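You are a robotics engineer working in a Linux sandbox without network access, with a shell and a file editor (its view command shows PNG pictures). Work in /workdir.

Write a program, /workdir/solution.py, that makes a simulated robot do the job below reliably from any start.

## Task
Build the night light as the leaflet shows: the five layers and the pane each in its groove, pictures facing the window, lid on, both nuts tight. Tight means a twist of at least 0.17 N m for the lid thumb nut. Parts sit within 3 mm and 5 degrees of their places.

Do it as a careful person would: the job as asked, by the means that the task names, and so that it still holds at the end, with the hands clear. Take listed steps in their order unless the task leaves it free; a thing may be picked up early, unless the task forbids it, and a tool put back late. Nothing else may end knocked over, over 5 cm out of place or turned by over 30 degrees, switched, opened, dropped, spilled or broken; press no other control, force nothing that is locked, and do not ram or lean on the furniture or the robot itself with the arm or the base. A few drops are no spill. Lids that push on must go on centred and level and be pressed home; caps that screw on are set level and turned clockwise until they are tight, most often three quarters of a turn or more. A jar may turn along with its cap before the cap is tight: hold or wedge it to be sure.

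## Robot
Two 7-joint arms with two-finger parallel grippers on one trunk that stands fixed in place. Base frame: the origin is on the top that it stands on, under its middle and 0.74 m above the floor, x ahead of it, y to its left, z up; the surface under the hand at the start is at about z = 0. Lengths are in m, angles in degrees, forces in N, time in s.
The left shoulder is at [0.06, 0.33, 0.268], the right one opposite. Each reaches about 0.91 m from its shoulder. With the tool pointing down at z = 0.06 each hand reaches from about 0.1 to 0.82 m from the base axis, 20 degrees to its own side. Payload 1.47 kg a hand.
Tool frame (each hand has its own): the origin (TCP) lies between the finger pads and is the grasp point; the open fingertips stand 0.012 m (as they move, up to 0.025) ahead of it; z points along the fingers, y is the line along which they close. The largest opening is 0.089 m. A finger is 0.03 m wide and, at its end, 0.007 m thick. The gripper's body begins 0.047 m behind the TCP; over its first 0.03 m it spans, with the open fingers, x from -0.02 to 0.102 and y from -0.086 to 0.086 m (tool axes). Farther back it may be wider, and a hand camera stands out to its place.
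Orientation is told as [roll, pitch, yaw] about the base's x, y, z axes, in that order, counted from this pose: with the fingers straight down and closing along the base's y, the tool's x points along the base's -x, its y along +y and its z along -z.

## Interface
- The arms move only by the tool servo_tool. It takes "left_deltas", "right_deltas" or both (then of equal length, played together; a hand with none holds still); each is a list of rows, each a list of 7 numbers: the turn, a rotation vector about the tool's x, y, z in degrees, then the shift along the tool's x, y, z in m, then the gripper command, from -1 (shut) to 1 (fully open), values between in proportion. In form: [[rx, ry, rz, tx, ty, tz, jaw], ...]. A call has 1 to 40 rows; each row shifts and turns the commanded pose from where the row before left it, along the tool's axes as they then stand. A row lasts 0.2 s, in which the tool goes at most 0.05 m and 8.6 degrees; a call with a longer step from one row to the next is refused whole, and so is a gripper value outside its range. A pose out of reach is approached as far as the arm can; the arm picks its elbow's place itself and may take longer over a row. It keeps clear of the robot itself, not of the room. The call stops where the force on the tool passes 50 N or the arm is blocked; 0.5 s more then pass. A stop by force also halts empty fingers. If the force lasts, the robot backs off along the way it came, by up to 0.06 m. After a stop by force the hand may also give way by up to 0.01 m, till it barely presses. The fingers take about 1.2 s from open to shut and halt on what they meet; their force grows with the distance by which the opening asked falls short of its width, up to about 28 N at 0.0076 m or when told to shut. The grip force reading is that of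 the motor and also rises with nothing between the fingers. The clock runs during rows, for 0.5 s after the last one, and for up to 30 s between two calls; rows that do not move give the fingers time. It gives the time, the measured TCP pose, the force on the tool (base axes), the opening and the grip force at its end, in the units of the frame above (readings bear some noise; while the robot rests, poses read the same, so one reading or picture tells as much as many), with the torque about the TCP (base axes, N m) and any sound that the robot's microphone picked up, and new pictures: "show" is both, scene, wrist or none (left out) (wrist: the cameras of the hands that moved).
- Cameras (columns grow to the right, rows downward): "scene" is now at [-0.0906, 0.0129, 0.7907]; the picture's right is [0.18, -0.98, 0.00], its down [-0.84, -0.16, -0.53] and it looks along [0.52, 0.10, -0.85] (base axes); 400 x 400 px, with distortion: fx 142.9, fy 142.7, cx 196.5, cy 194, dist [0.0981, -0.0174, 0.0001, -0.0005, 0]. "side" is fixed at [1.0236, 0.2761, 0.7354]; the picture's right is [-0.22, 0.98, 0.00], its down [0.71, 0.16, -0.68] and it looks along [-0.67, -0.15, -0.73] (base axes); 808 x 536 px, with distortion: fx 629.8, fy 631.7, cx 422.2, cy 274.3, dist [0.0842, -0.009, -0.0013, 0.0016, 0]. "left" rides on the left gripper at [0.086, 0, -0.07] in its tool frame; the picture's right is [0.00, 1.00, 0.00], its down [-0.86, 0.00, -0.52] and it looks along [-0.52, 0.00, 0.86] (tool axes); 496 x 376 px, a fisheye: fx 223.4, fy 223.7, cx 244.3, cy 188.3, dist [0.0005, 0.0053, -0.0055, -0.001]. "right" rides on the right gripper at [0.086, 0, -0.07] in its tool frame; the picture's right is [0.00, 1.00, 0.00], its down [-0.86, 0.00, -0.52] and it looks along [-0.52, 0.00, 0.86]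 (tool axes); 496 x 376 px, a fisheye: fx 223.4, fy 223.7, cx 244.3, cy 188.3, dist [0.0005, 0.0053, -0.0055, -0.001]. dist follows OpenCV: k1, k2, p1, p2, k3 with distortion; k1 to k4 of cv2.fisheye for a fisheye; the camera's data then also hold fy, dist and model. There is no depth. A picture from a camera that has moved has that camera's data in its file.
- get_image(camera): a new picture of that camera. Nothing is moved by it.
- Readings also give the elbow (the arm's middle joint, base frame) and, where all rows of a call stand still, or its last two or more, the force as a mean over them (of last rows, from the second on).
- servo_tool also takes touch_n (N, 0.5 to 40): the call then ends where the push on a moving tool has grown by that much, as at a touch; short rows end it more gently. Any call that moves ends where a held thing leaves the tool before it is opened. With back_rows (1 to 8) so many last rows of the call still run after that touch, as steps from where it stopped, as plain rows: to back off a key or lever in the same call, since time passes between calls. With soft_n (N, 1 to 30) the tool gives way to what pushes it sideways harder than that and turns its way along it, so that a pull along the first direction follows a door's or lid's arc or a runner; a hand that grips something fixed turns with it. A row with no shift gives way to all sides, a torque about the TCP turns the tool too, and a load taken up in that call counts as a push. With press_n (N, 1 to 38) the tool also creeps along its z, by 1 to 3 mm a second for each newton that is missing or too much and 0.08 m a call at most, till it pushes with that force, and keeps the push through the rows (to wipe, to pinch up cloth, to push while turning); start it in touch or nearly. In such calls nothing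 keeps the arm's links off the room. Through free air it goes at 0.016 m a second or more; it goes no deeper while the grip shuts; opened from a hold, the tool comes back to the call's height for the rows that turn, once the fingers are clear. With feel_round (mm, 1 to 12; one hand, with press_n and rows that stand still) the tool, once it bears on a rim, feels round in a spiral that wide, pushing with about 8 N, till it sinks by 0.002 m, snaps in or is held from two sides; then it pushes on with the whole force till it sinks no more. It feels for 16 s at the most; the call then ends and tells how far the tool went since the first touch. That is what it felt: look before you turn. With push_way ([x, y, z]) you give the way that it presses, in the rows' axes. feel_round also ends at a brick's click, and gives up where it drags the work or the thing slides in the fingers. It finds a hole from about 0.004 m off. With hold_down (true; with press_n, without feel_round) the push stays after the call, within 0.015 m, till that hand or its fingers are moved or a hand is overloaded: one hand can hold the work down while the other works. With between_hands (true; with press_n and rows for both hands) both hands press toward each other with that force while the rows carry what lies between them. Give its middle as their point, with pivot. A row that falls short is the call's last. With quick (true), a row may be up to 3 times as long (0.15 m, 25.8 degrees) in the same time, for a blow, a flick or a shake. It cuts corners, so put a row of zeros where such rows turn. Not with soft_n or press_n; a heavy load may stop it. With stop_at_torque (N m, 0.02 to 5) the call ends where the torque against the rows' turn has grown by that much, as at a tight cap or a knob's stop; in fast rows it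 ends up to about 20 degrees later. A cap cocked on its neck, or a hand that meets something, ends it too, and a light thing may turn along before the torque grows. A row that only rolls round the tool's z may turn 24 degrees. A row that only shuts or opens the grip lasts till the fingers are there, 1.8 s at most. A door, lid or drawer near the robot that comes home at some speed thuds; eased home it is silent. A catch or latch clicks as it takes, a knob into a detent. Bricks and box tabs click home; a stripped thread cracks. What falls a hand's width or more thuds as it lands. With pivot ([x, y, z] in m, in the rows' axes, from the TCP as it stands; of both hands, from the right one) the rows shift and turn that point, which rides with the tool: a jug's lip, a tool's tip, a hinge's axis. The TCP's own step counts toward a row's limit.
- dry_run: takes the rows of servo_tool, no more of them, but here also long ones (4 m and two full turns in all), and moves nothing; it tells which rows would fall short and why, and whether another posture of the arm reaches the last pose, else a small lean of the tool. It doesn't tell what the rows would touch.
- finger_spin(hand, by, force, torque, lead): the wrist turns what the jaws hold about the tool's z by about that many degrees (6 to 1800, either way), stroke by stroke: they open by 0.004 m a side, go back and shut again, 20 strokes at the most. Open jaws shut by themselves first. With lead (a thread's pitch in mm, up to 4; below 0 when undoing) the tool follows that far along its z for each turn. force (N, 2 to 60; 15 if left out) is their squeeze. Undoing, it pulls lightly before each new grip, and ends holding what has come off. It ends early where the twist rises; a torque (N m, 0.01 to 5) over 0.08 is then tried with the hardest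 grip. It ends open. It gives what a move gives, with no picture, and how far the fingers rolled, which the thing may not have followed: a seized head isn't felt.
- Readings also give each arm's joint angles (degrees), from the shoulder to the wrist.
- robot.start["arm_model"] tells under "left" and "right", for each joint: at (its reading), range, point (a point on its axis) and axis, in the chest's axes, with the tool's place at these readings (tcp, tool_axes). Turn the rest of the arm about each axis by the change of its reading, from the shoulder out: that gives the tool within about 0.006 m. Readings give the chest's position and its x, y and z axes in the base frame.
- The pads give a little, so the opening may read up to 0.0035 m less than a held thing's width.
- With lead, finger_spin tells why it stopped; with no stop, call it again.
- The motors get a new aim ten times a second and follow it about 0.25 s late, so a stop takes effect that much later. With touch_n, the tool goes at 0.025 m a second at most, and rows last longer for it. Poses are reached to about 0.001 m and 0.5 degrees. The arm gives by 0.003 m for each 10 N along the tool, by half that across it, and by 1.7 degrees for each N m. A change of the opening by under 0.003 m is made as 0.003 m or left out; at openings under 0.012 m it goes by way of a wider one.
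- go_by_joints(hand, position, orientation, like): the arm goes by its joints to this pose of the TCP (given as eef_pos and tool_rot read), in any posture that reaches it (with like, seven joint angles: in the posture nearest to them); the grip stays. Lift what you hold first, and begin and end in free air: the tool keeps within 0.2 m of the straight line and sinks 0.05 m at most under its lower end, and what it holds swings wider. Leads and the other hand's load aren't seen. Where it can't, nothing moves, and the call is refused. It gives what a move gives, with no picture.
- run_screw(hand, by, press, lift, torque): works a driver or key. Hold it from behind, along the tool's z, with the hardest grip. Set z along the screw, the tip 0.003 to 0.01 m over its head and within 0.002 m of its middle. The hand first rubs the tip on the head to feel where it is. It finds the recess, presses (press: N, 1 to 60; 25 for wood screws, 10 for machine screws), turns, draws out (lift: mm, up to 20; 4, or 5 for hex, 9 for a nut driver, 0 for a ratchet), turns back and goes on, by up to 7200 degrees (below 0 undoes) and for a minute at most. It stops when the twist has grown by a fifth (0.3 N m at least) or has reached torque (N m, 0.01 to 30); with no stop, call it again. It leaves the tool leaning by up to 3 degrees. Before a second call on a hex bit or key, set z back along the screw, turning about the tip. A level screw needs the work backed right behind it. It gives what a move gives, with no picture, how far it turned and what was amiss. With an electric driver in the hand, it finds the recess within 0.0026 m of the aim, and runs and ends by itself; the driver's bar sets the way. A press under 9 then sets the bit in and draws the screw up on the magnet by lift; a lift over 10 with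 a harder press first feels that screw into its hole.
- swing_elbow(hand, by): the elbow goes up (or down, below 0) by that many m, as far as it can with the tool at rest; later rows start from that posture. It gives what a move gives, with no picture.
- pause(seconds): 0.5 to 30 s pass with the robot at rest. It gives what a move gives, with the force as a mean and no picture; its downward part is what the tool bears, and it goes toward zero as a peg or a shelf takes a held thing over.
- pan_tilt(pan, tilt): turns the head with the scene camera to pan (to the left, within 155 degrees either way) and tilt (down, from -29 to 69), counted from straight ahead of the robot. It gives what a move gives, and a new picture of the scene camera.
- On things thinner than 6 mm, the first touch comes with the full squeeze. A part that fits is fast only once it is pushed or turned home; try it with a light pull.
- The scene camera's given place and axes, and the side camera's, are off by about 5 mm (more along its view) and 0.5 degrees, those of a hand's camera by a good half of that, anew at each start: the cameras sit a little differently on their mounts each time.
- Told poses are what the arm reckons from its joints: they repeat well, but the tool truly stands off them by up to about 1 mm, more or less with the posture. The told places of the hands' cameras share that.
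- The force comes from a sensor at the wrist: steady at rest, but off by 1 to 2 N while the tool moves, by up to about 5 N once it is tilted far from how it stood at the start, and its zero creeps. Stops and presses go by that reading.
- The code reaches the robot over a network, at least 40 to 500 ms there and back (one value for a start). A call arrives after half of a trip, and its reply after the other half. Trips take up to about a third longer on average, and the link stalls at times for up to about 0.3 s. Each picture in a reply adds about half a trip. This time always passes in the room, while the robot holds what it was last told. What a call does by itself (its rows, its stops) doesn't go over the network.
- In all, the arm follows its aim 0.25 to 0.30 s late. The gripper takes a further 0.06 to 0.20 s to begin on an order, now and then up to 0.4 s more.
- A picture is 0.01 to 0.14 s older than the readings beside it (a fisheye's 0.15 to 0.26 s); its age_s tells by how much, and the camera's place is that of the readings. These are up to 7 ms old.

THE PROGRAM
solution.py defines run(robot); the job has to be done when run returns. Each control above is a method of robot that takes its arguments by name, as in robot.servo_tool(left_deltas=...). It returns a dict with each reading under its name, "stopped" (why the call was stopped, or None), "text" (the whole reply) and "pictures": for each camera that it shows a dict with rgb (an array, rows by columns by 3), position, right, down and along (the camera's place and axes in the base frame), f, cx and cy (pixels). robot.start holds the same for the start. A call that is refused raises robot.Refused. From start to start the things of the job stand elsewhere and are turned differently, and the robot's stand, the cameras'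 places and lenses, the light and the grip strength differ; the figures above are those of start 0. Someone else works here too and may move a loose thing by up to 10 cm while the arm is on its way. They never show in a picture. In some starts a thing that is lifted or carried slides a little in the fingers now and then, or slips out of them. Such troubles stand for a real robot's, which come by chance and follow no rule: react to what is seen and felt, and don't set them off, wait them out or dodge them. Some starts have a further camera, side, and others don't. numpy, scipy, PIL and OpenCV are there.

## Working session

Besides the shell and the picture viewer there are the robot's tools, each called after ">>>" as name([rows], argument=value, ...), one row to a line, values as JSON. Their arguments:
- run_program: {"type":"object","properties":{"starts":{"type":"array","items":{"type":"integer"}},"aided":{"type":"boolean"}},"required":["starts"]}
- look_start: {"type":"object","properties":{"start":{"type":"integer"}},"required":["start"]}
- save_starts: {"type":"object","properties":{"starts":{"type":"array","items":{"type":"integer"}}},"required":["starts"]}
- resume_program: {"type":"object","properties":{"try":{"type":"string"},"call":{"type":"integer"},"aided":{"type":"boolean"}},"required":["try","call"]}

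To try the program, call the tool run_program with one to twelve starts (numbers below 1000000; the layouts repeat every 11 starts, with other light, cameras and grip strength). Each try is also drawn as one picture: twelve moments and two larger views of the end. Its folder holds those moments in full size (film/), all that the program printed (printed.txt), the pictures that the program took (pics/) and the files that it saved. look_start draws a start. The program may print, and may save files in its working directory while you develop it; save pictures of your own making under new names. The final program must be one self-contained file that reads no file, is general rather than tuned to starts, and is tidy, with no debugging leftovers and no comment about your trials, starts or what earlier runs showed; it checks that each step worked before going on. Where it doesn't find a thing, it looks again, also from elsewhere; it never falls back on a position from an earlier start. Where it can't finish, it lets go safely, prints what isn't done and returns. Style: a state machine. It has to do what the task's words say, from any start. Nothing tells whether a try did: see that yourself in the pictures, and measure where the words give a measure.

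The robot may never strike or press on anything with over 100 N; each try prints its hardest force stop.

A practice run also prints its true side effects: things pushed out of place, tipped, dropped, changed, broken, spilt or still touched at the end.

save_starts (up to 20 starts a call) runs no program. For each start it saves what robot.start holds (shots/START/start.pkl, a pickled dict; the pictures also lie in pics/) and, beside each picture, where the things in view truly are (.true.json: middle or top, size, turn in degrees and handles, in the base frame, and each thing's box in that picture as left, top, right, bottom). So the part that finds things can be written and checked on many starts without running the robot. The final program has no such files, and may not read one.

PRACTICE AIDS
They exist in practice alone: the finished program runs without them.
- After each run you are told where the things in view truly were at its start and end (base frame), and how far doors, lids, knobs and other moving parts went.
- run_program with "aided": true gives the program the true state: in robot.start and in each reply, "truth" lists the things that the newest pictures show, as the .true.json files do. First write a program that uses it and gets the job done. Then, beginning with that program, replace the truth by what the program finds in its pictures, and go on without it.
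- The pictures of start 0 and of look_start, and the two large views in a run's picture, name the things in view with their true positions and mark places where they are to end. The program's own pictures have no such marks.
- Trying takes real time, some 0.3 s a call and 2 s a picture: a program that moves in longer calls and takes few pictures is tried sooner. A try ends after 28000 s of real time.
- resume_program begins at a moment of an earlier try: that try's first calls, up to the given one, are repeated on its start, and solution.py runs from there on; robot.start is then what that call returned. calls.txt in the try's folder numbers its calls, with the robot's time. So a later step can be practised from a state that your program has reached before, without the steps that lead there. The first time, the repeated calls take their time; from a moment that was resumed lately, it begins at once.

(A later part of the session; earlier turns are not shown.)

```bash
cd /workdir && cat mk.sh && cat src/a_geometry.py src/b_vision.py
```

```text
#!/bin/sh
# mk.sh [extra dev files]: builds solution.py
cd /workdir; cat src/*.py "$@" > solution.py; python -c "import solution"
"""Builds the night light: six plates into the case, the lid on, both thumb nuts tight.

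The left hand places the plates, the right hand the lid and the nuts. Every thing is found in the
hand cameras' pictures by fitting its edges, and is looked at again right before it is touched.
Lengths are in m and angles in degrees; a pose is a 4 x 4 matrix in the base frame.
"""
import copy
import itertools
import math
from dataclasses import dataclass
from enum import Enum, auto
from typing import Callable

import cv2
import numpy as np
from scipy.ndimage import gaussian_filter1d
from scipy.optimize import least_squares
from scipy.spatial.transform import Rotation

# ---------------------------------------------------------------------------------------- poses

TOOL_DOWN = np.diag([-1.0, 1.0, -1.0, 1.0])


def shift(x=0.0, y=0.0, z=0.0):
    pose = np.eye(4)
    pose[:3, 3] = x, y, z
    return pose


def turn(x=0.0, y=0.0, z=0.0):
    """The pose turned by this rotation vector."""
    pose = np.eye(4)
    pose[:3, :3] = Rotation.from_rotvec([x, y, z], degrees=True).as_matrix()
    return pose


def level(place, yaw=0.0):
    return shift(*place) @ turn(z=yaw)


def down(place, yaw=0.0):
    """The tool pose with the fingers straight down."""
    return level(place, yaw) @ TOOL_DOWN


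def nudge(pose, step):
    """The pose moved along its own axes by step = (x, y, z in mm, rotation vector)."""
    return pose @ shift(*np.asarray(step[:3]) / 1000) @ turn(*step[3:])


def inverse(pose):
    return np.linalg.inv(pose)


def apply(pose, points):
    return np.asarray(points, float) @ pose[:3, :3].T + pose[:3, 3]


def place_of(pose):
    return pose[:3, 3].copy()


def yaw_of(pose):
    """The yaw of a level thing or of a tool that points down."""
    return math.degrees(math.atan2(-pose[0, 1], pose[1, 1]))


def heading_of(pose):
    """The yaw of a thing's x axis, however it is rolled about that axis."""
    return math.degrees(math.atan2(pose[1, 0], pose[0, 0]))


def tilt_of(pose):
    """How far a thing's z axis is from straight up."""
    return math.degrees(math.acos(np.clip(pose[2, 2], -1, 1)))


def at_height(pose, z):
    return shift(z=z - pose[2, 3]) @ pose


def upright(pose):
    return level(place_of(pose), yaw_of(pose))


def turned_like(pose, other):
    """The pose, or the pose turned half round, whichever is turned more like the other."""
    return pose if pose[:3, 1] @ other[:3, 1] > 0 else pose @ turn(z=180)


def distance(a, b):
    return float(np.linalg.norm(a[:3, 3] - b[:3, 3]))


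def rotation_between(a, b):
    """The rotation vector, in a's axes, that turns a into b."""
    return Rotation.from_matrix(a[:3, :3].T @ b[:3, :3]).as_rotvec(degrees=True)


def angle(a, b):
    return float(np.linalg.norm(rotation_between(a, b)))


def wrap(degrees, period=360.0):
    return (degrees + period / 2) % period - period / 2


# --------------------------------------------------------------------------------------- vision

SHIFT_ONLY, LEVEL_ONLY = (1e3, 1e3, 0, 0, 0, 0), (1e3, 1e3, 0, 0, 0, 1e3)
ANY_PLACE, ANY_HEIGHT = (1e3, 1e3, 1e3, 0, 0, 0), (1e3, 1e3, 5, 0, 0, 1e3)


def green(rgb):
    return rgb[..., 1]


def whiteness(rgb):
    return rgb.min(axis=-1)


def chroma(hue):
    """A function that tells how far colours stand from grey toward this hue."""
    weights = np.cos(np.radians(hue - np.array([0, 120, 240]))).astype(np.float32)
    return lambda rgb: rgb @ weights


def likeness(hue, saturation):
    """A function that is above zero only for colours near this hue and over this saturation."""
    along, across = chroma(hue), chroma(hue + 90)
    return lambda rgb: np.maximum(along(rgb) - 1.5 * abs(across(rgb)) - saturation * rgb.max(axis=-1), 0)


def fingertip(opening):
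    """How far the fingertips stand ahead of the TCP."""
    return 0.0245 - 1.55 * opening ** 2


@dataclass
class Box:
    """A box between two corners in the frame of a pose."""
    pose: np.ndarray
    low: tuple
    high: tuple

    def holds(self, points):
        local = apply(inverse(self.pose), points)
        return np.all((local > self.low) & (local < self.high), axis=-1)

    def hides(self, eye, points):
        """Which points lie in it or behind it, seen from the eye."""
        eye, points = apply(inverse(self.pose), eye), apply(inverse(self.pose), points)
        a, b = ((corner - eye) / (points - eye + 1e-12) for corner in (self.low, self.high))
        enter, leave = np.minimum(a, b).max(axis=-1), np.maximum(a, b).min(axis=-1)
        return (enter < leave) & (enter < 1) & (leave > 0)


def gripper_boxes(tool, opening):
    """Boxes that cover the gripper as its camera sees it."""
    half, tip = opening / 2, fingertip(opening) + 0.002
    boxes = [Box(tool, (-0.03, -0.1, -0.2), (0.03, 0.1, -0.045))]
    for side in (-1, 1):
        for depth, width, front in ((0.017, 0.009, tip), (0.009, 0.016, tip - 0.008),
                                    (0.017, 0.03, tip - 0.04), (0.017, 0.06, tip - 0.055)):
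            low, high = sorted((side * (half - 0.001), side * (half + width)))
            boxes.append(Box(tool, (-depth, low, -0.06), (depth, high, front)))
    return boxes


class View:
    """A picture of a hand camera, with the poses of the camera and the tool at that time."""

    def __init__(self, picture, tool, blockers, mount):
        self.rgb = np.asarray(picture["rgb"], np.float32)
        self.focal = np.array([picture["f"], picture["fy"]])
        self.centre = np.array([picture["cx"], picture["cy"]])
        self.dist = picture["dist"]
        axes = np.array([picture["right"], picture["down"], picture["along"]]).T
        self.told = shift(*picture["position"])
        self.told[:3, :3] = Rotation.from_matrix(axes).as_matrix()
        self.tool = tool
        self.blockers = blockers
        self.remount(mount)

    def remount(self, mount):
        """Applies the measured error of the camera's mount."""
        self.pose = nudge(self.told, mount)
        self.eye = place_of(self.pose)

    def past(self, *boxes):
        """The same picture, without what lies in or behind these boxes."""
        view = copy.copy(self)
        view.blockers = [*self.blockers, *boxes]
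        return view

    def project(self, points):
        local = (np.asarray(points, float) - self.eye) @ self.pose[:3, :3]
        radius = np.hypot(local[..., 0], local[..., 1]) + 1e-12
        theta = np.arctan2(radius, local[..., 2])
        bent = theta * np.polyval([*self.dist[3::-1], 1.0], theta ** 2)
        return self.centre + self.focal * local[..., :2] * (bent / radius)[..., None]

    def sees(self, points):
        """Which points are in the picture and not behind a blocker."""
        pixels = self.project(points)
        size = np.array(self.rgb.shape[1::-1])
        seen = np.all((pixels > 4) & (pixels < size - 5), axis=-1)
        seen &= np.linalg.norm(pixels - self.centre, axis=-1) < size[0] / 2 - 12
        for box in self.blockers:
            seen &= ~box.hides(self.eye, points)
        return seen

    def pick(self, pixels):
        """The colours at these pixel positions."""
        flat = np.asarray(pixels, np.float32).reshape(-1, pixels.shape[-2], 2)
        colours = cv2.remap(self.rgb, flat, None, cv2.INTER_CUBIC, borderMode=cv2.BORDER_REPLICATE)
        return colours.reshape(*pixels.shape[:-1], 3)

    def colours(self, points):
        return self.pick(self.project(points))


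@dataclass
class Edges:
    """Points on a thing's edges, in its own frame. Across each, along `rise`, the thing's tint
    grows. An edge shows from in front of its `face`, and only from behind its `side`, if any."""
    point: np.ndarray
    along: np.ndarray
    rise: np.ndarray
    face: np.ndarray
    side: np.ndarray

    def __add__(self, other):
        return Edges(*(np.vstack(pair) for pair in zip(vars(self).values(), vars(other).values())))

    def __getitem__(self, chosen):
        return Edges(*(values[chosen] for values in vars(self).values()))

    def moved(self, pose):
        point, *directions = vars(self).values()
        return Edges(apply(pose, point), *(values @ pose[:3, :3].T for values in directions))

    def shown(self, view):
        to_eye = view.eye - self.point
        facing = (np.sum(to_eye * self.face, axis=1) > 0) & (np.sum(to_eye * self.side, axis=1) <= 0)
        return facing & view.sees(self.point)


def flat_edges(points, outward, bright, solid):
    """Edges round a level face that is brighter or darker than what surrounds it. The sides of a
    solid look like its face, so its edges show only as its silhouette."""
    points, outward = np.array(points, float), np.array(outward, float)
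    up = np.tile((0.0, 0.0, 1.0), (len(points), 1))
    return Edges(points, np.cross(outward, up), -outward if bright else outward, up, outward * solid)


def rectangle(centre, size, spacing, bright=True, solid=True, margin=0.002):
    points, outward = [], []
    for axis in (0, 1):
        reach = max(size[1 - axis] / 2 - margin, 0)
        for offset in np.linspace(-reach, reach, max(2, round(2 * reach / spacing) + 1)):
            for sign in (-1, 1):
                normal = sign * np.eye(3)[axis]
                points.append(centre + normal * size[axis] / 2 + offset * np.eye(3)[1 - axis])
                outward.append(normal)
    return flat_edges(points, outward, bright, solid)


def circle(centre, diameter, count, bright=True, solid=False):
    angles = np.linspace(0, 2 * math.pi, count, endpoint=False)
    outward = np.stack([np.cos(angles), np.sin(angles), 0 * angles], axis=1)
    return flat_edges(centre + outward * diameter / 2, outward, bright, solid)


def cylinder(top, bottom, diameter, count):
    """The silhouette of an upright cylinder between two heights, seen from above."""
    foot = circle((0, 0, bottom), diameter, count)
    foot.face = -foot.rise
    return circle((0, 0, top), diameter, count, solid=True) + foot


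def block(size, spacing):
    """The silhouette, from any side, of a box that hangs from the origin."""
    faces = []
    for face in (turn(), turn(x=90), turn(x=180), turn(x=-90), turn(y=90), turn(y=-90)):
        x, y, z = np.abs(size @ face[:3, :3])
        faces.append(rectangle((0, 0, z / 2), (x, y), spacing).moved(shift(z=-size[2] / 2) @ face))
    return sum(faces[1:], faces[0])


def drum(top, bottom, diameter, count):
    """The silhouette, from any side, of a cylinder between two heights."""
    ring = circle((0, 0, 0), diameter, count)
    outward, up = -ring.rise, ring.face
    before, after = (apply(turn(z=sign * 180 / count), outward) for sign in (-1, 1))
    creases = [(top, outward, up), (bottom, outward, -up)]
    creases += [(height, before, after) for height in np.arange(bottom + 0.0015, top - 0.001, 0.0015)]
    parts = [Edges(ring.point + (0, 0, height), np.cross(a, b), -a - b, *faces)
             for height, a, b in creases for faces in ((a, b), (b, a))]
    return sum(parts[1:], parts[0])


def find_edges(view, edges, tint, reach):
    """Searches across each edge, up to `reach` pixels. Returns which edges are in view, which of
    all were found, and for each the pixel found and the direction across."""
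    pixels = view.project(edges.point)
    along = view.project(edges.point + 1e-4 * edges.along) - pixels
    along /= np.linalg.norm(along, axis=1, keepdims=True) + 1e-12
    across = along[:, ::-1] * (-1, 1)
    rise = view.project(edges.point + 1e-4 * edges.rise) - pixels
    across *= np.sign(np.sum(rise * across, axis=1, keepdims=True))
    steps = np.arange(-reach - 1, reach + 1.01, 0.25)
    line = pixels[:, None] + steps[:, None] * across[:, None]
    colours = sum(view.pick(line + k * along[:, None]) for k in (-0.8, 0, 0.8)) / 3
    slope = 4 * gaussian_filter1d(tint(colours), 2, axis=1, order=1, mode="nearest")
    best = np.argmax(slope[:, 4:-4], axis=1) + 4
    before, peak, after = (slope[np.arange(len(best)), best + k] for k in (-1, 0, 1))
    offset = steps[best] + np.clip((before - after) / (before - 2 * peak + after - 1e-9), -2, 2) / 8
    seen = edges.shown(view)
    found = seen & (peak >= before) & (peak >= after) & (peak > 4)
    return seen, found, pixels + offset[:, None] * across, across


def fit(views, edges, tint, pose, freedom=LEVEL_ONLY, reaches=(3, 2, 1.5), mount=None, seeds=None):
    """Moves the pose until the edges lie on those in the pictures. `freedom` is how far it may be
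    off along each of its axes (mm, degrees). A given `mount` is refined as well, in place, starting
    from `seeds`, the poses that the pictures give one by one.
    Returns the pose and the share of the visible edges that the worst picture bears out."""
    spread = np.r_[freedom, np.zeros(6) if mount is None else (5, 5, 5, 0.5, 0.5, 0.5)]
    free = spread > 0
    steps = np.r_[np.zeros(6), np.zeros(6) if mount is None else mount]

    def misses(values):
        steps[free] = values
        points = apply(nudge(pose, steps[:6]), edges.point)
        result = []
        for view, (_, found, pixels, across) in zip(views, finds):
            if mount is not None:
                view.remount(steps[6:])
            result.append(np.sum((view.project(points) - pixels) * across, axis=1)[found])
        return result

    def residuals(values):
        return np.concatenate([*misses(values), 0.3 * values / spread[free]])

    for reach in reaches:
        finds = [find_edges(view, edges.moved(seed), tint, reach)
                 for view, seed in zip(views, seeds or [nudge(pose, steps[:6])] * len(views))]
        best = least_squares(residuals, steps[free], loss="soft_l1" if seeds else "cauchy",
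                             f_scale=reach / 4, max_nfev=40).x
        support = min(np.sum(np.abs(miss) < 0.8) / max(find[0].sum(), 12)
                      for miss, find in zip(misses(best), finds))
        seeds = None
    if mount is not None:
        mount[:] = steps[6:]
    return nudge(pose, steps[:6]), support


def level_grid(view, tint, centre, cells, cell):
    """The tint on a level square round a pose, and where on it the view is free."""
    steps = np.arange(-cells, cells + 1) * cell
    xs, ys = np.meshgrid(steps, steps)
    points = apply(centre, np.dstack([xs, ys, 0 * xs]))
    return np.ascontiguousarray(tint(view.colours(points))), view.sees(points)


def search(view, edges, tint, guess, radius, yaws, cell=0.0015):
    """The level pose within `radius` of the guess, turned by one of `yaws`, whose edges match the
    picture best."""
    size = np.linalg.norm(edges.point[:, :2], axis=1).max() + 3 * cell
    pad, span = math.ceil(size / cell), math.ceil(radius / cell)
    layers = []
    for height in np.unique(edges.point[:, 2]):
        image, seen = level_grid(view, tint, guess @ shift(z=height), span + pad, cell)
        image = cv2.GaussianBlur(image, (0, 0), 0.8)
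        slope = np.dstack([cv2.Sobel(image, -1, 1, 0), cv2.Sobel(image, -1, 0, 1)]) / 8
        slope *= seen[..., None] / (np.linalg.norm(slope, axis=2, keepdims=True) + 6)
        layers.append((slope, edges[edges.point[:, 2] == height]))
    best_score, best = -np.inf, guess
    for yaw in yaws:
        score = np.zeros((2 * span + 1, 2 * span + 1), np.float32)
        for slope, layer in layers:
            turned = layer.moved(turn(z=yaw))
            columns, rows = (np.round(turned.point[:, :2] / cell).astype(int) + pad).T
            kernel = np.zeros((2 * pad + 1, 2 * pad + 1, 2), np.float32)
            np.add.at(kernel, (rows, columns), turned.rise[:, :2])
            score += cv2.matchTemplate(slope, kernel, cv2.TM_CCORR)
        _, top, _, (column, row) = cv2.minMaxLoc(score)
        if top > best_score:
            best_score = top
            best = guess @ level(((column - span) * cell, (row - span) * cell, 0), yaw)
    return best


def contrast(views, edges, tint, shifts, gap):
    """For each shift, the share of the edges that have more tint just inside than just outside."""
    shares = []
    for view in views:
        inside, outside = (tint(view.colours(shifts[:, None] + edges.point + way * gap * edges.rise))
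                           for way in (1, -1))
        shares.append(np.tanh((inside - outside) / 15).mean(axis=1))
    return np.mean(shares, axis=0)
```

```bash
cd /workdir && cat src/c_things.py src/d_arm.py
```

```text
# --------------------------------------------------------------------------------------- things

CASE_LENGTH, CASE_WIDTH, CASE_HEIGHT = 0.176, 0.112, 0.112
GROOVE_PITCH, GROOVE_TOP = 0.015, 0.111
STUD_OFFSET, STUD_TOP = 0.0815, 0.132
PLATE_LENGTH, PLATE_THICKNESS, PLATE_HEIGHT, RACK_TOP = 0.146, 0.003, 0.099, 0.103
LID_THICKNESS, LID_REST = 0.008, 0.016
LAMP_LENGTH, LAMP_WIDTH, LAMP_TOP = 0.060, 0.034, 0.028
NUT_DIAMETER, NUT_HEAD, NUT_HEIGHT, BOARD_TOP = 0.024, 0.0085, 0.013, 0.006
HALF_TURN = np.arange(-90, 90, 2.0)


@dataclass
class Thing:
    """What a thing looks like. Its `outline` in the `coarse` tint picks it out from the others,
    its `edges` in the `fine` tint give its exact pose."""
    name: str
    outline: Edges
    coarse: Callable
    edges: Edges
    fine: Callable
    freedom: tuple
    least_support: float

    def refine(self, views, guess, freedom=None, reaches=(3, 2, 1.5), strictness=1.0):
        """Its pose, if it is within a few pixels of the guess, else None."""
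        pose, support = fit(views, self.edges, self.fine, guess, freedom or self.freedom, reaches)
        return pose if support >= strictness * self.least_support else None

    def find(self, view, guess, radius, yaws=HALF_TURN, strictness=1.0):
        """Its pose, if it is within `radius` of the guess and about as high, else None."""
        rough = search(view, self.outline, self.coarse, guess, radius, yaws)
        return self.refine([view], rough, None, (5, 3, 2, 1.5), strictness)


def make_case():
    """The origin is under its middle; +y is the window's side."""
    edges = rectangle((0, 0, CASE_HEIGHT), (CASE_LENGTH, CASE_WIDTH), 0.008, bright=False)
    for end in (-1, 1):
        for rib in range(-3, 4):
            centre = (end * 0.07135, rib * GROOVE_PITCH, CASE_HEIGHT)
            edges += rectangle(centre, (0.0061, 0.0074), 1, solid=False)
    return Thing("case", edges, green, edges, green, ANY_HEIGHT, 0.5)


def make_plate(name, coarse, fine, size):
    """The origin is in the middle of its top edge. `size` is how large its coloured part looks."""
    length, thickness, depth = size
    top = rectangle((0, 0, 0), (length, thickness), 0.006)
    tips = top[np.repeat(np.flatnonzero(top.rise[:, 0]), 4)]  # these tell it from other lines
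    end = rectangle((0, 0, 0), (depth, thickness), 0.008).moved(shift(length / 2, 0, -depth / 2) @ turn(y=90))
    return Thing(name, top, coarse, top + tips + end + end.moved(turn(z=180)), fine, LEVEL_ONLY, 0.7)


def make_layer(name, hue, saturation):
    return make_plate(name + " layer", likeness(hue, saturation), chroma(hue), (0.147, 0.0034, PLATE_HEIGHT))


def make_lid():
    """The origin is in the middle of its underside."""
    edges = (rectangle((0, 0, LID_THICKNESS), (CASE_LENGTH, CASE_WIDTH), 0.01, bright=False)
             + rectangle((0, 0, LAMP_TOP), (LAMP_LENGTH, LAMP_WIDTH), 0.004, margin=0.005)
             + circle((0, 0, LAMP_TOP + 0.001), 0.01, 12, bright=False))
    return Thing("lid", edges, green, edges, green, ANY_HEIGHT, 0.6)


def make_stud():
    """The origin is in the middle of its tip."""
    edges = cylinder(-0.002, -0.012, 0.0058, 16)
    return Thing("stud", edges[:16], BRASS, edges, chroma(48), SHIFT_ONLY, 0.6)


def make_nut():
    """The origin is in the middle of its head's top."""
    head = cylinder(0, -NUT_HEAD, NUT_DIAMETER, 32)
    return Thing("nut", head[:32], BRASS, head, chroma(48), SHIFT_ONLY, 0.5)


BRASS = likeness(43, 0.4)
NUT_HOLE = circle((0, 0, 0), 0.0062, 16, bright=False)
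CASE, LID, STUD, NUT = make_case(), make_lid(), make_stud(), make_nut()
PLATES = [make_layer("sky", 229, 0.2), make_layer("mountain", 275, 0.15), make_layer("forest", 180, 0.25),
          make_layer("cottage", 24, 0.42), make_layer("meadow", 109, 0.2),
          make_plate("pane", whiteness, whiteness, (0.145, 0.0037, 0.01))]


def window_forward(view, case):
    """The case's pose with +y toward the long wall that looks least like its rim."""
    def shade(points):
        colours = view.colours(apply(case, np.reshape(points, (1, -1, 3))))[0]
        return np.median(colours / colours.sum(axis=1, keepdims=True), axis=0)

    rim = shade([(x, y, CASE_HEIGHT) for x in (-STUD_OFFSET, STUD_OFFSET) for y in (-0.04, -0.02, 0.02, 0.04)])
    walls = [shade([(x, side * 0.052, z) for x in (-0.04, -0.02, 0, 0.02, 0.04) for z in (0.05, 0.06, 0.07, 0.08)])
             for side in (1, -1)]
    front, back = (np.linalg.norm(wall - rim) for wall in walls)
    return case if front > back else case @ turn(z=180)


# ----------------------------------------------------------------------------------------- arms

FULL_OPENING, CAMERA_OFFSET = 0.0887, 0.086
FAST, GENTLE, SLOW = 0.04, 0.01, 0.003  # m in a row
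ROW_TURN, MOST_ROWS = 7.5, 40
TOUCH = 3.5  # N
CLEAR_HEIGHT = 0.18
SHOULDER_ROOM = 0.2
LEFT_SHOULDER = np.array([0.06, 0.33])
OTHER = {"left": "right", "right": "left"}
# Where each hand waits, well above the leaflet: its place, its yaw and the arm's usual joint angles.
PARKING = {"left": ((0.5, 0.42, 0.42), 180, (20, -10, -30, 100, -5, 90, 0)),
           "right": ((0.42, -0.33, 0.42), -90, (-20, -20, 20, 100, 5, 95, -90))}


class Trouble(Exception):
    """A step didn't work."""


class OutOfReach(Trouble):
    """This arm can't get there."""


class CaseLost(Trouble):
    """The case has to be looked for anew."""


class Missing(Trouble):
    """The part isn't in its place and has to be fetched again."""


def overhead(place, yaw, height, beyond=0.0):
    """The tool pose at this height whose camera is above the place, or so far beyond it."""
    return down((*place[:2], height), yaw) @ shift(beyond - CAMERA_OFFSET)


def aloft(pose, height):
    """The pose at this height, moved out from the left shoulder if it is too near it."""
    away = pose[:2, 3] - LEFT_SHOULDER
    push = away * max(SHOULDER_ROOM / np.linalg.norm(away) - 1, 0)
    return shift(*push) @ at_height(pose, height)


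class Arm:
    """One arm with its gripper and camera. `pose` is measured, `aim` is what was last commanded."""

    def __init__(self, robot, side):
        self.robot, self.side = robot, side
        self.sign = 1 if side == "left" else -1
        self.middle_yaw = 140 if side == "left" else -120  # the wrist turns half round each way
        self.mount = None
        self.opening = FULL_OPENING
        self.load = None  # a box round what it holds, in the tool's frame
        self.read(robot.start)
        self.aim = self.pose

    def read(self, reply):
        self.pose = shift(*reply[self.side + "_eef_pos"])
        self.pose[:3, :3] = Rotation.from_euler("xyz", reply[self.side + "_tool_rot"], True).as_matrix()
        self.pose = self.pose @ TOOL_DOWN
        self.width = reply[self.side + "_grip_width"]
        self.twist = reply[self.side + "_torque"][2]
        self.stopped = reply.get("stopped")

    @property
    def height(self):
        return self.pose[2, 3]

    def row(self, *step):
        return [*map(float, step or [0] * 6), float(np.clip(2 * self.opening / FULL_OPENING - 1, -1, 1))]

    def coordinates(self, pose):
        """Place, yaw, roll and pitch, with the yaw counted so that the wrist passes no stop."""
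        yaw, *tilt = Rotation.from_matrix((pose @ TOOL_DOWN)[:3, :3]).as_euler("ZXY", degrees=True)
        return np.r_[place_of(pose), self.middle_yaw + wrap(yaw - self.middle_yaw), tilt]

    def between(self, start, goal, fraction):
        values = (1 - fraction) * self.coordinates(start) + fraction * self.coordinates(goal)
        pose = shift(*values[:3])
        pose[:3, :3] = Rotation.from_euler("ZXY", values[3:], degrees=True).as_matrix()
        return pose @ TOOL_DOWN

    def rows(self, start, goal, step, turn_step=ROW_TURN):
        change = self.coordinates(goal) - self.coordinates(start)
        count = math.ceil(max(np.linalg.norm(change[:3]) / step, np.linalg.norm(change[3:]) / turn_step, 1))
        poses = [self.between(start, goal, k / count) for k in range(count + 1)]
        return [self.row(*rotation_between(a, b), *place_of(inverse(a) @ b))
                for a, b in zip(poses, poses[1:])]

    def reaches(self, goal, *further):
        """Whether the arm can travel to the goal and go on straight to the further poses."""
        poses = [self.aim, *self.route(goal), *further]
        rows = [row for a, b in zip(poses, poses[1:]) for row in self.rows(a, b, 0.1, 30)]
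        return "fall short" not in self.robot.dry_run(**{self.side + "_deltas": rows})["text"]

    def play(self, rows, **options):
        for first in range(0, len(rows), MOST_ROWS):
            part = rows[first:first + MOST_ROWS]
            self.read(self.robot.servo_tool(**{self.side + "_deltas": part}, **options))
            for row in part:
                self.aim = self.aim @ shift(*row[3:6]) @ turn(*row[:3])
            if self.stopped:
                self.aim = self.pose
                break
        if self.load is not None and (self.width < 0.001 or "left the tool" in (self.stopped or "")):
            self.load = None
            raise Trouble("it slipped out of the fingers")

    def move(self, goal, step=FAST):
        self.play(self.rows(self.aim, goal, step))
        if self.stopped:
            raise Trouble(f"the {self.side} hand met something")
        if distance(self.pose, goal) > 0.005 or angle(self.pose, goal) > 3:
            self.aim = self.pose
            raise OutOfReach(f"the {self.side} hand didn't get where it should")

    def route(self, goal, height=CLEAR_HEIGHT):
        """The poses on the way to the goal: up to this height at least, across, and down."""
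        up = [aloft(self.aim, height)] if self.aim[2, 3] < height - 0.002 else []
        across = [aloft(goal, max(height, goal[2, 3]))]
        return up + across + ([goal] if distance(across[0], goal) > 1e-4 else [])

    def travel(self, goal, height=CLEAR_HEIGHT, step=FAST):
        for pose in self.route(goal, height):
            self.move(pose, step)

    def park(self):
        """Goes up and aside. Going by the joints brings the arm back to its usual posture."""
        place, yaw, joints = PARKING[self.side]
        self.play(self.rows(self.aim, aloft(self.aim, place[2]), FAST))
        try:
            self.read(self.robot.go_by_joints(hand=self.side, position=list(place), orientation=[0, 0, yaw],
                                              like=list(joints)))
            self.aim = self.pose
        except self.robot.Refused:
            self.move(down(place, yaw))

    def feel_toward(self, goal, step=SLOW):
        """Goes toward the goal until it is there or has twice felt a touch at the same place.
        Tells whether it got there."""
        touched_at = None
        while True:
            self.play(self.rows(self.aim, goal, step), touch_n=TOUCH)
            if not self.stopped:
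                return distance(self.pose, goal) < 0.004
            if touched_at is not None and distance(touched_at, goal) - distance(self.pose, goal) < 0.001:
                return False
            touched_at = self.pose

    def ease_down(self, depth):
        """Goes down while giving way sideways, so that a slope can guide what it holds."""
        rows = self.rows(self.pose, shift(z=-depth) @ self.pose, 0.0005)
        self.play(rows + [self.row()] * 3, soft_n=1.5, touch_n=12)
        self.aim = self.pose

    def settle(self, goal, points, tolerance=0.0004):
        """Corrects the pose until these points, in the tool's frame, are above their goals.
        Between corrections a small shake frees the joints."""
        shake = []
        for _ in range(8):
            self.play(shake + self.rows(self.aim, goal, GENTLE) + [self.row()] * 2)
            self.aim = self.between(self.aim, self.pose, 0.6)
            if np.abs(apply(self.pose, points) - apply(goal, points))[:, :2].max() < tolerance:
                return
            shake = [self.row(0.5, 0.5, 0.5, 0, 0, -0.002), self.row(-0.5, -0.5, -0.5, 0, 0, 0.002)]

    def open(self, opening):
        self.opening, self.load = opening, None
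        self.play([self.row()])

    def grasp(self, width, load):
        """Shuts the fingers and makes sure that they hold something of this width."""
        opening = self.opening
        self.open(0.0)
        if not max(width - 0.004, 0.0012) < self.width < width + 0.002:
            self.open(opening)
            raise Trouble("the fingers didn't get hold of it")
        self.load = load

    def spin(self, degrees, torque, lead):
        """Turns what is between the fingers. Tells whether the twist rose to this torque."""
        self.read(self.robot.finger_spin(hand=self.side, by=degrees, force=15, torque=torque, lead=lead))
        self.aim, self.opening = self.pose, self.width
        return "twist" in (self.stopped or "")

    def look(self):
        self.play([self.row()] * 2)
        picture = self.robot.get_image(camera=self.side)["pictures"][self.side]
        mount = np.zeros(6) if self.mount is None else self.mount
        return View(picture, self.pose, gripper_boxes(self.pose, self.width), mount)
```

```bash
cd /workdir && cat src/e_bench.py src/g_machine.py
```

```text
# ---------------------------------------------------------------------------------------- bench

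LEAFLET_SIDE = Box(np.eye(4), (-1, -1, -1), (1, -0.01, 1))  # no part is looked for or fetched here
OVER_THE_WORK = (0.42, 0.15, 0.34)  # a hand comes in by this place, higher than the leaflet
# Where a hand looks round from: its place, and how far it is turned toward its own side.
VANTAGES = [(OVER_THE_WORK, 90), ((0.6, 0.13, 0.26), 180), ((0.3, 0.15, 0.3), 180),
            ((0.45, 0.28, 0.26), 0), ((0.3, 0.12, 0.24), 45)]
# Further views of the case that tell how a camera sits: its place over the case, and the turn.
MOUNT_VIEWS = [((0.05, 0.07, 0.22), 180), ((0.05, -0.07, 0.22), 180), ((0.03, 0.0, 0.28), 135),
               ((-0.05, 0.0, 0.22), 90), ((0.05, 0.0, 0.22), 90), ((-0.04, 0.0, 0.22), 0)]
SMALL_TURNS = np.arange(-30, 31, 2.0)
MOVED_BY = 0.12  # how far from where it was last seen a thing is looked for first


class Bench:
    """What all steps share: the arms, the pictures of the table and the pose of the case."""

    def __init__(self, robot):
        self.arms = {side: Arm(robot, side) for side in PARKING}
        self.arm = None  # the one at work
        self.overviews = []
        self.close_view = None
        self.case = None
        self.lid_on = False
        self.plates_front = None  # a pose with +y toward where the plates' pictures face

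    def use(self, side):
        """Makes room for this arm and has it ready, with its camera's mount measured."""
        arm = self.arms[side]
        if self.arm is not arm:
            self.arms[OTHER[side]].park()
            arm.park()
            self.arm = arm
            arm.move(down(OVER_THE_WORK, arm.sign * 90))
        if arm.mount is None:
            self.measure_mount()
        return arm

    def look_round(self):
        """Yields new pictures of the table from one vantage after another."""
        self.overviews = []
        for place, yaw in VANTAGES:
            vantage = down(place, self.arm.sign * yaw)
            if self.arm.reaches(vantage):
                self.arm.travel(vantage)
                self.overviews.append(self.arm.look())
                yield self.overviews[-1]

    def case_box(self, margin=0.005):
        x, y = CASE_LENGTH / 2 + margin, CASE_WIDTH / 2 + margin
        return Box(self.case, (-x, -y, -1), (x, y, CASE_HEIGHT + LAMP_TOP))

    def sightings(self, thing, height, last_seen, yaws=HALF_TURN, hidden=()):
        """Yields poses that a thing may have: the last known one, those in the pictures at hand,
        then those in new pictures."""
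        if last_seen is not None:
            yield last_seen
        at_hand = [view for view in (self.close_view, *self.overviews) if view is not None]
        for view in itertools.chain(at_hand, self.look_round()):
            middle = level((*view.tool[:2, 3], height))
            pose = thing.find(view.past(LEAFLET_SIDE, *hidden), middle, 0.27, yaws, strictness=0.6)
            if pose is not None:
                yield pose

    def close_in(self, thing, pose, viewpoint, yaws):
        """Takes the camera to its viewpoint for a thing that was seen at this pose, until the thing
        is found where it is expected. Returns its pose, or None."""
        goal = viewpoint(pose)
        for _ in range(4):
            if goal is None or LEAFLET_SIDE.holds(place_of(pose)) or not self.arm.reaches(goal):
                break
            self.arm.travel(goal)
            view = self.arm.look()
            pose = thing.find(view, upright(pose), MOVED_BY, yaws)
            if pose is None:
                break
            goal = viewpoint(pose)
            if goal is not None and distance(goal, view.tool) < 0.008 and angle(goal, view.tool) < 3:
                self.close_view = view
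                return pose
        return None

    def locate(self, thing, sightings, viewpoint, yaws=SMALL_TURNS):
        """The first of the sightings that a close look bears out."""
        for sighting in sightings:
            pose = self.close_in(thing, sighting, viewpoint, yaws)
            if pose is not None:
                return pose
        raise OutOfReach(f"the {self.arm.side} hand finds no {thing.name} within its reach")

    def case_top(self):
        """What shows of the case from above, and how high that thing's origin is."""
        return (LID, CASE_HEIGHT) if self.lid_on else (CASE, 0.0)

    def sight_case(self, view):
        """Updates the pose of the case from this picture. Tells whether it stood as expected."""
        thing, height = self.case_top()
        if self.arm.load is not None:
            view = view.past(Box(view.tool, *self.arm.load))
        expected = at_height(self.case, height)
        pose = thing.refine([view], expected)
        if pose is None:
            pose = thing.find(view, expected, MOVED_BY, SMALL_TURNS)
        if pose is None:
            raise CaseLost("the case isn't where it was")
        self.case = at_height(pose, 0.0)
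        return distance(pose, expected) < 0.005 and angle(pose, expected) < 3

    def locate_case(self):
        """Finds the case, and returns the pose of its top as the close view shows it."""
        thing, height = self.case_top()
        last_seen = None if self.case is None else at_height(self.case, height)
        seen = self.locate(thing, self.sightings(thing, height, last_seen),
                           lambda pose: overhead(place_of(pose), 180, 0.22, 0.04))
        seen = window_forward(self.close_view, seen) if self.case is None else turned_like(seen, self.case)
        self.case = at_height(seen, 0.0)
        return seen

    def measure_mount(self):
        """Measures how the camera truly sits on the hand, from several views of the case."""
        arm = self.arm
        arm.open(FULL_OPENING)
        thing, height = self.case_top()
        seeds, views = [self.locate_case()], [self.close_view]
        for (x, y, z), yaw in MOUNT_VIEWS:
            vantage = overhead(place_of(self.case) + (x, y, 0), arm.sign * yaw, z)
            if arm.reaches(vantage):
                arm.travel(vantage)
                view = arm.look()
                seed = thing.find(view, seeds[0], 0.02, np.arange(-4, 5))
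                if seed is not None:
                    seeds.append(seed)
                    views.append(view)
        if len(views) < 5:
            raise Trouble("the case doesn't show from all sides")
        mount = np.zeros(6)
        pose, support = fit(views, thing.edges, thing.fine, at_height(self.case, height),
                            LEVEL_ONLY, (2, 2, 1.5), mount, seeds)
        if support < thing.least_support:
            raise Trouble("the pictures of the case don't agree")
        arm.mount, self.case = mount, at_height(pose, 0.0)

    def clears_case(self, pose):
        """Whether the gripper and its camera stay off the case at this tool pose."""
        xs, ys = np.meshgrid(np.linspace(-0.03, 0.102, 12), np.linspace(-1, 1, 9))
        body = np.dstack([xs, ys * np.where(xs < 0.04, 0.075, 0.035), np.full_like(xs, -0.047)])
        fingers = [(x, y, 0.02) for x in (-0.015, 0.015) for y in (-0.04, 0, 0.04)]
        return not self.case_box().holds(apply(pose, np.vstack([body.reshape(-1, 3), fingers]))).any()


# -------------------------------------------------------------------------------- state machine

MOST_TROUBLES = 8  # for one part


class Machine:
    def __init__(self, robot):
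        self.robot = robot
        self.bench = Bench(robot)
        self.steps = [PlateStep(self.bench, groove) for groove in range(len(PLATES))]
        self.steps += [LidStep(self.bench), NutStep(self.bench, 1, "first nut"),
                       NutStep(self.bench, -1, "second nut")]
        self.troubles = 0

    def run(self):
        state = State.FIND
        while state is not State.DONE:
            try:
                state = self.handler(state)()
            except (Trouble, self.robot.Refused) as trouble:
                state = self.recover(state, trouble)
            if self.troubles > MOST_TROUBLES and state not in (State.PUT_BACK, State.NEXT, State.DONE):
                state = State.FINISH

    def handler(self, state):
        owner = self if state in (State.NEXT, State.FINISH) else self.steps[0]
        return getattr(owner, state.name.lower())

    def recover(self, state, trouble):
        """The state to go on from after this trouble."""
        if state is State.FINISH:
            return State.DONE
        step, arm = self.steps[0], self.bench.arm
        print(f"{step.name}, {state.name}: {trouble}")
        self.troubles += 1
        if isinstance(trouble, OutOfReach):
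            step.side = OTHER[step.side]
        if isinstance(trouble, CaseLost):
            arm.mount = None
        if arm is not None and arm.load is not None:
            if state is State.PUT_BACK and self.troubles > MOST_TROUBLES + 2:
                return State.FINISH
            hopeless = isinstance(trouble, (OutOfReach, CaseLost)) or self.troubles % 3 == 0
            return State.PUT_BACK if hopeless or state is State.PUT_BACK else State.AIM
        if isinstance(trouble, Missing) or state in (State.FIND, State.PICK, State.PUT_BACK):
            return State.FIND
        return State.CHECK

    def next(self):
        self.steps.pop(0)
        self.troubles = 0
        return State.FIND if self.steps else State.FINISH

    def finish(self):
        if self.steps:
            print("Not done:", ", ".join(step.name for step in self.steps))
        if self.bench.arm is not None:
            self.bench.arm.park()
        return State.DONE


def run(robot):
    Machine(robot).run()
```

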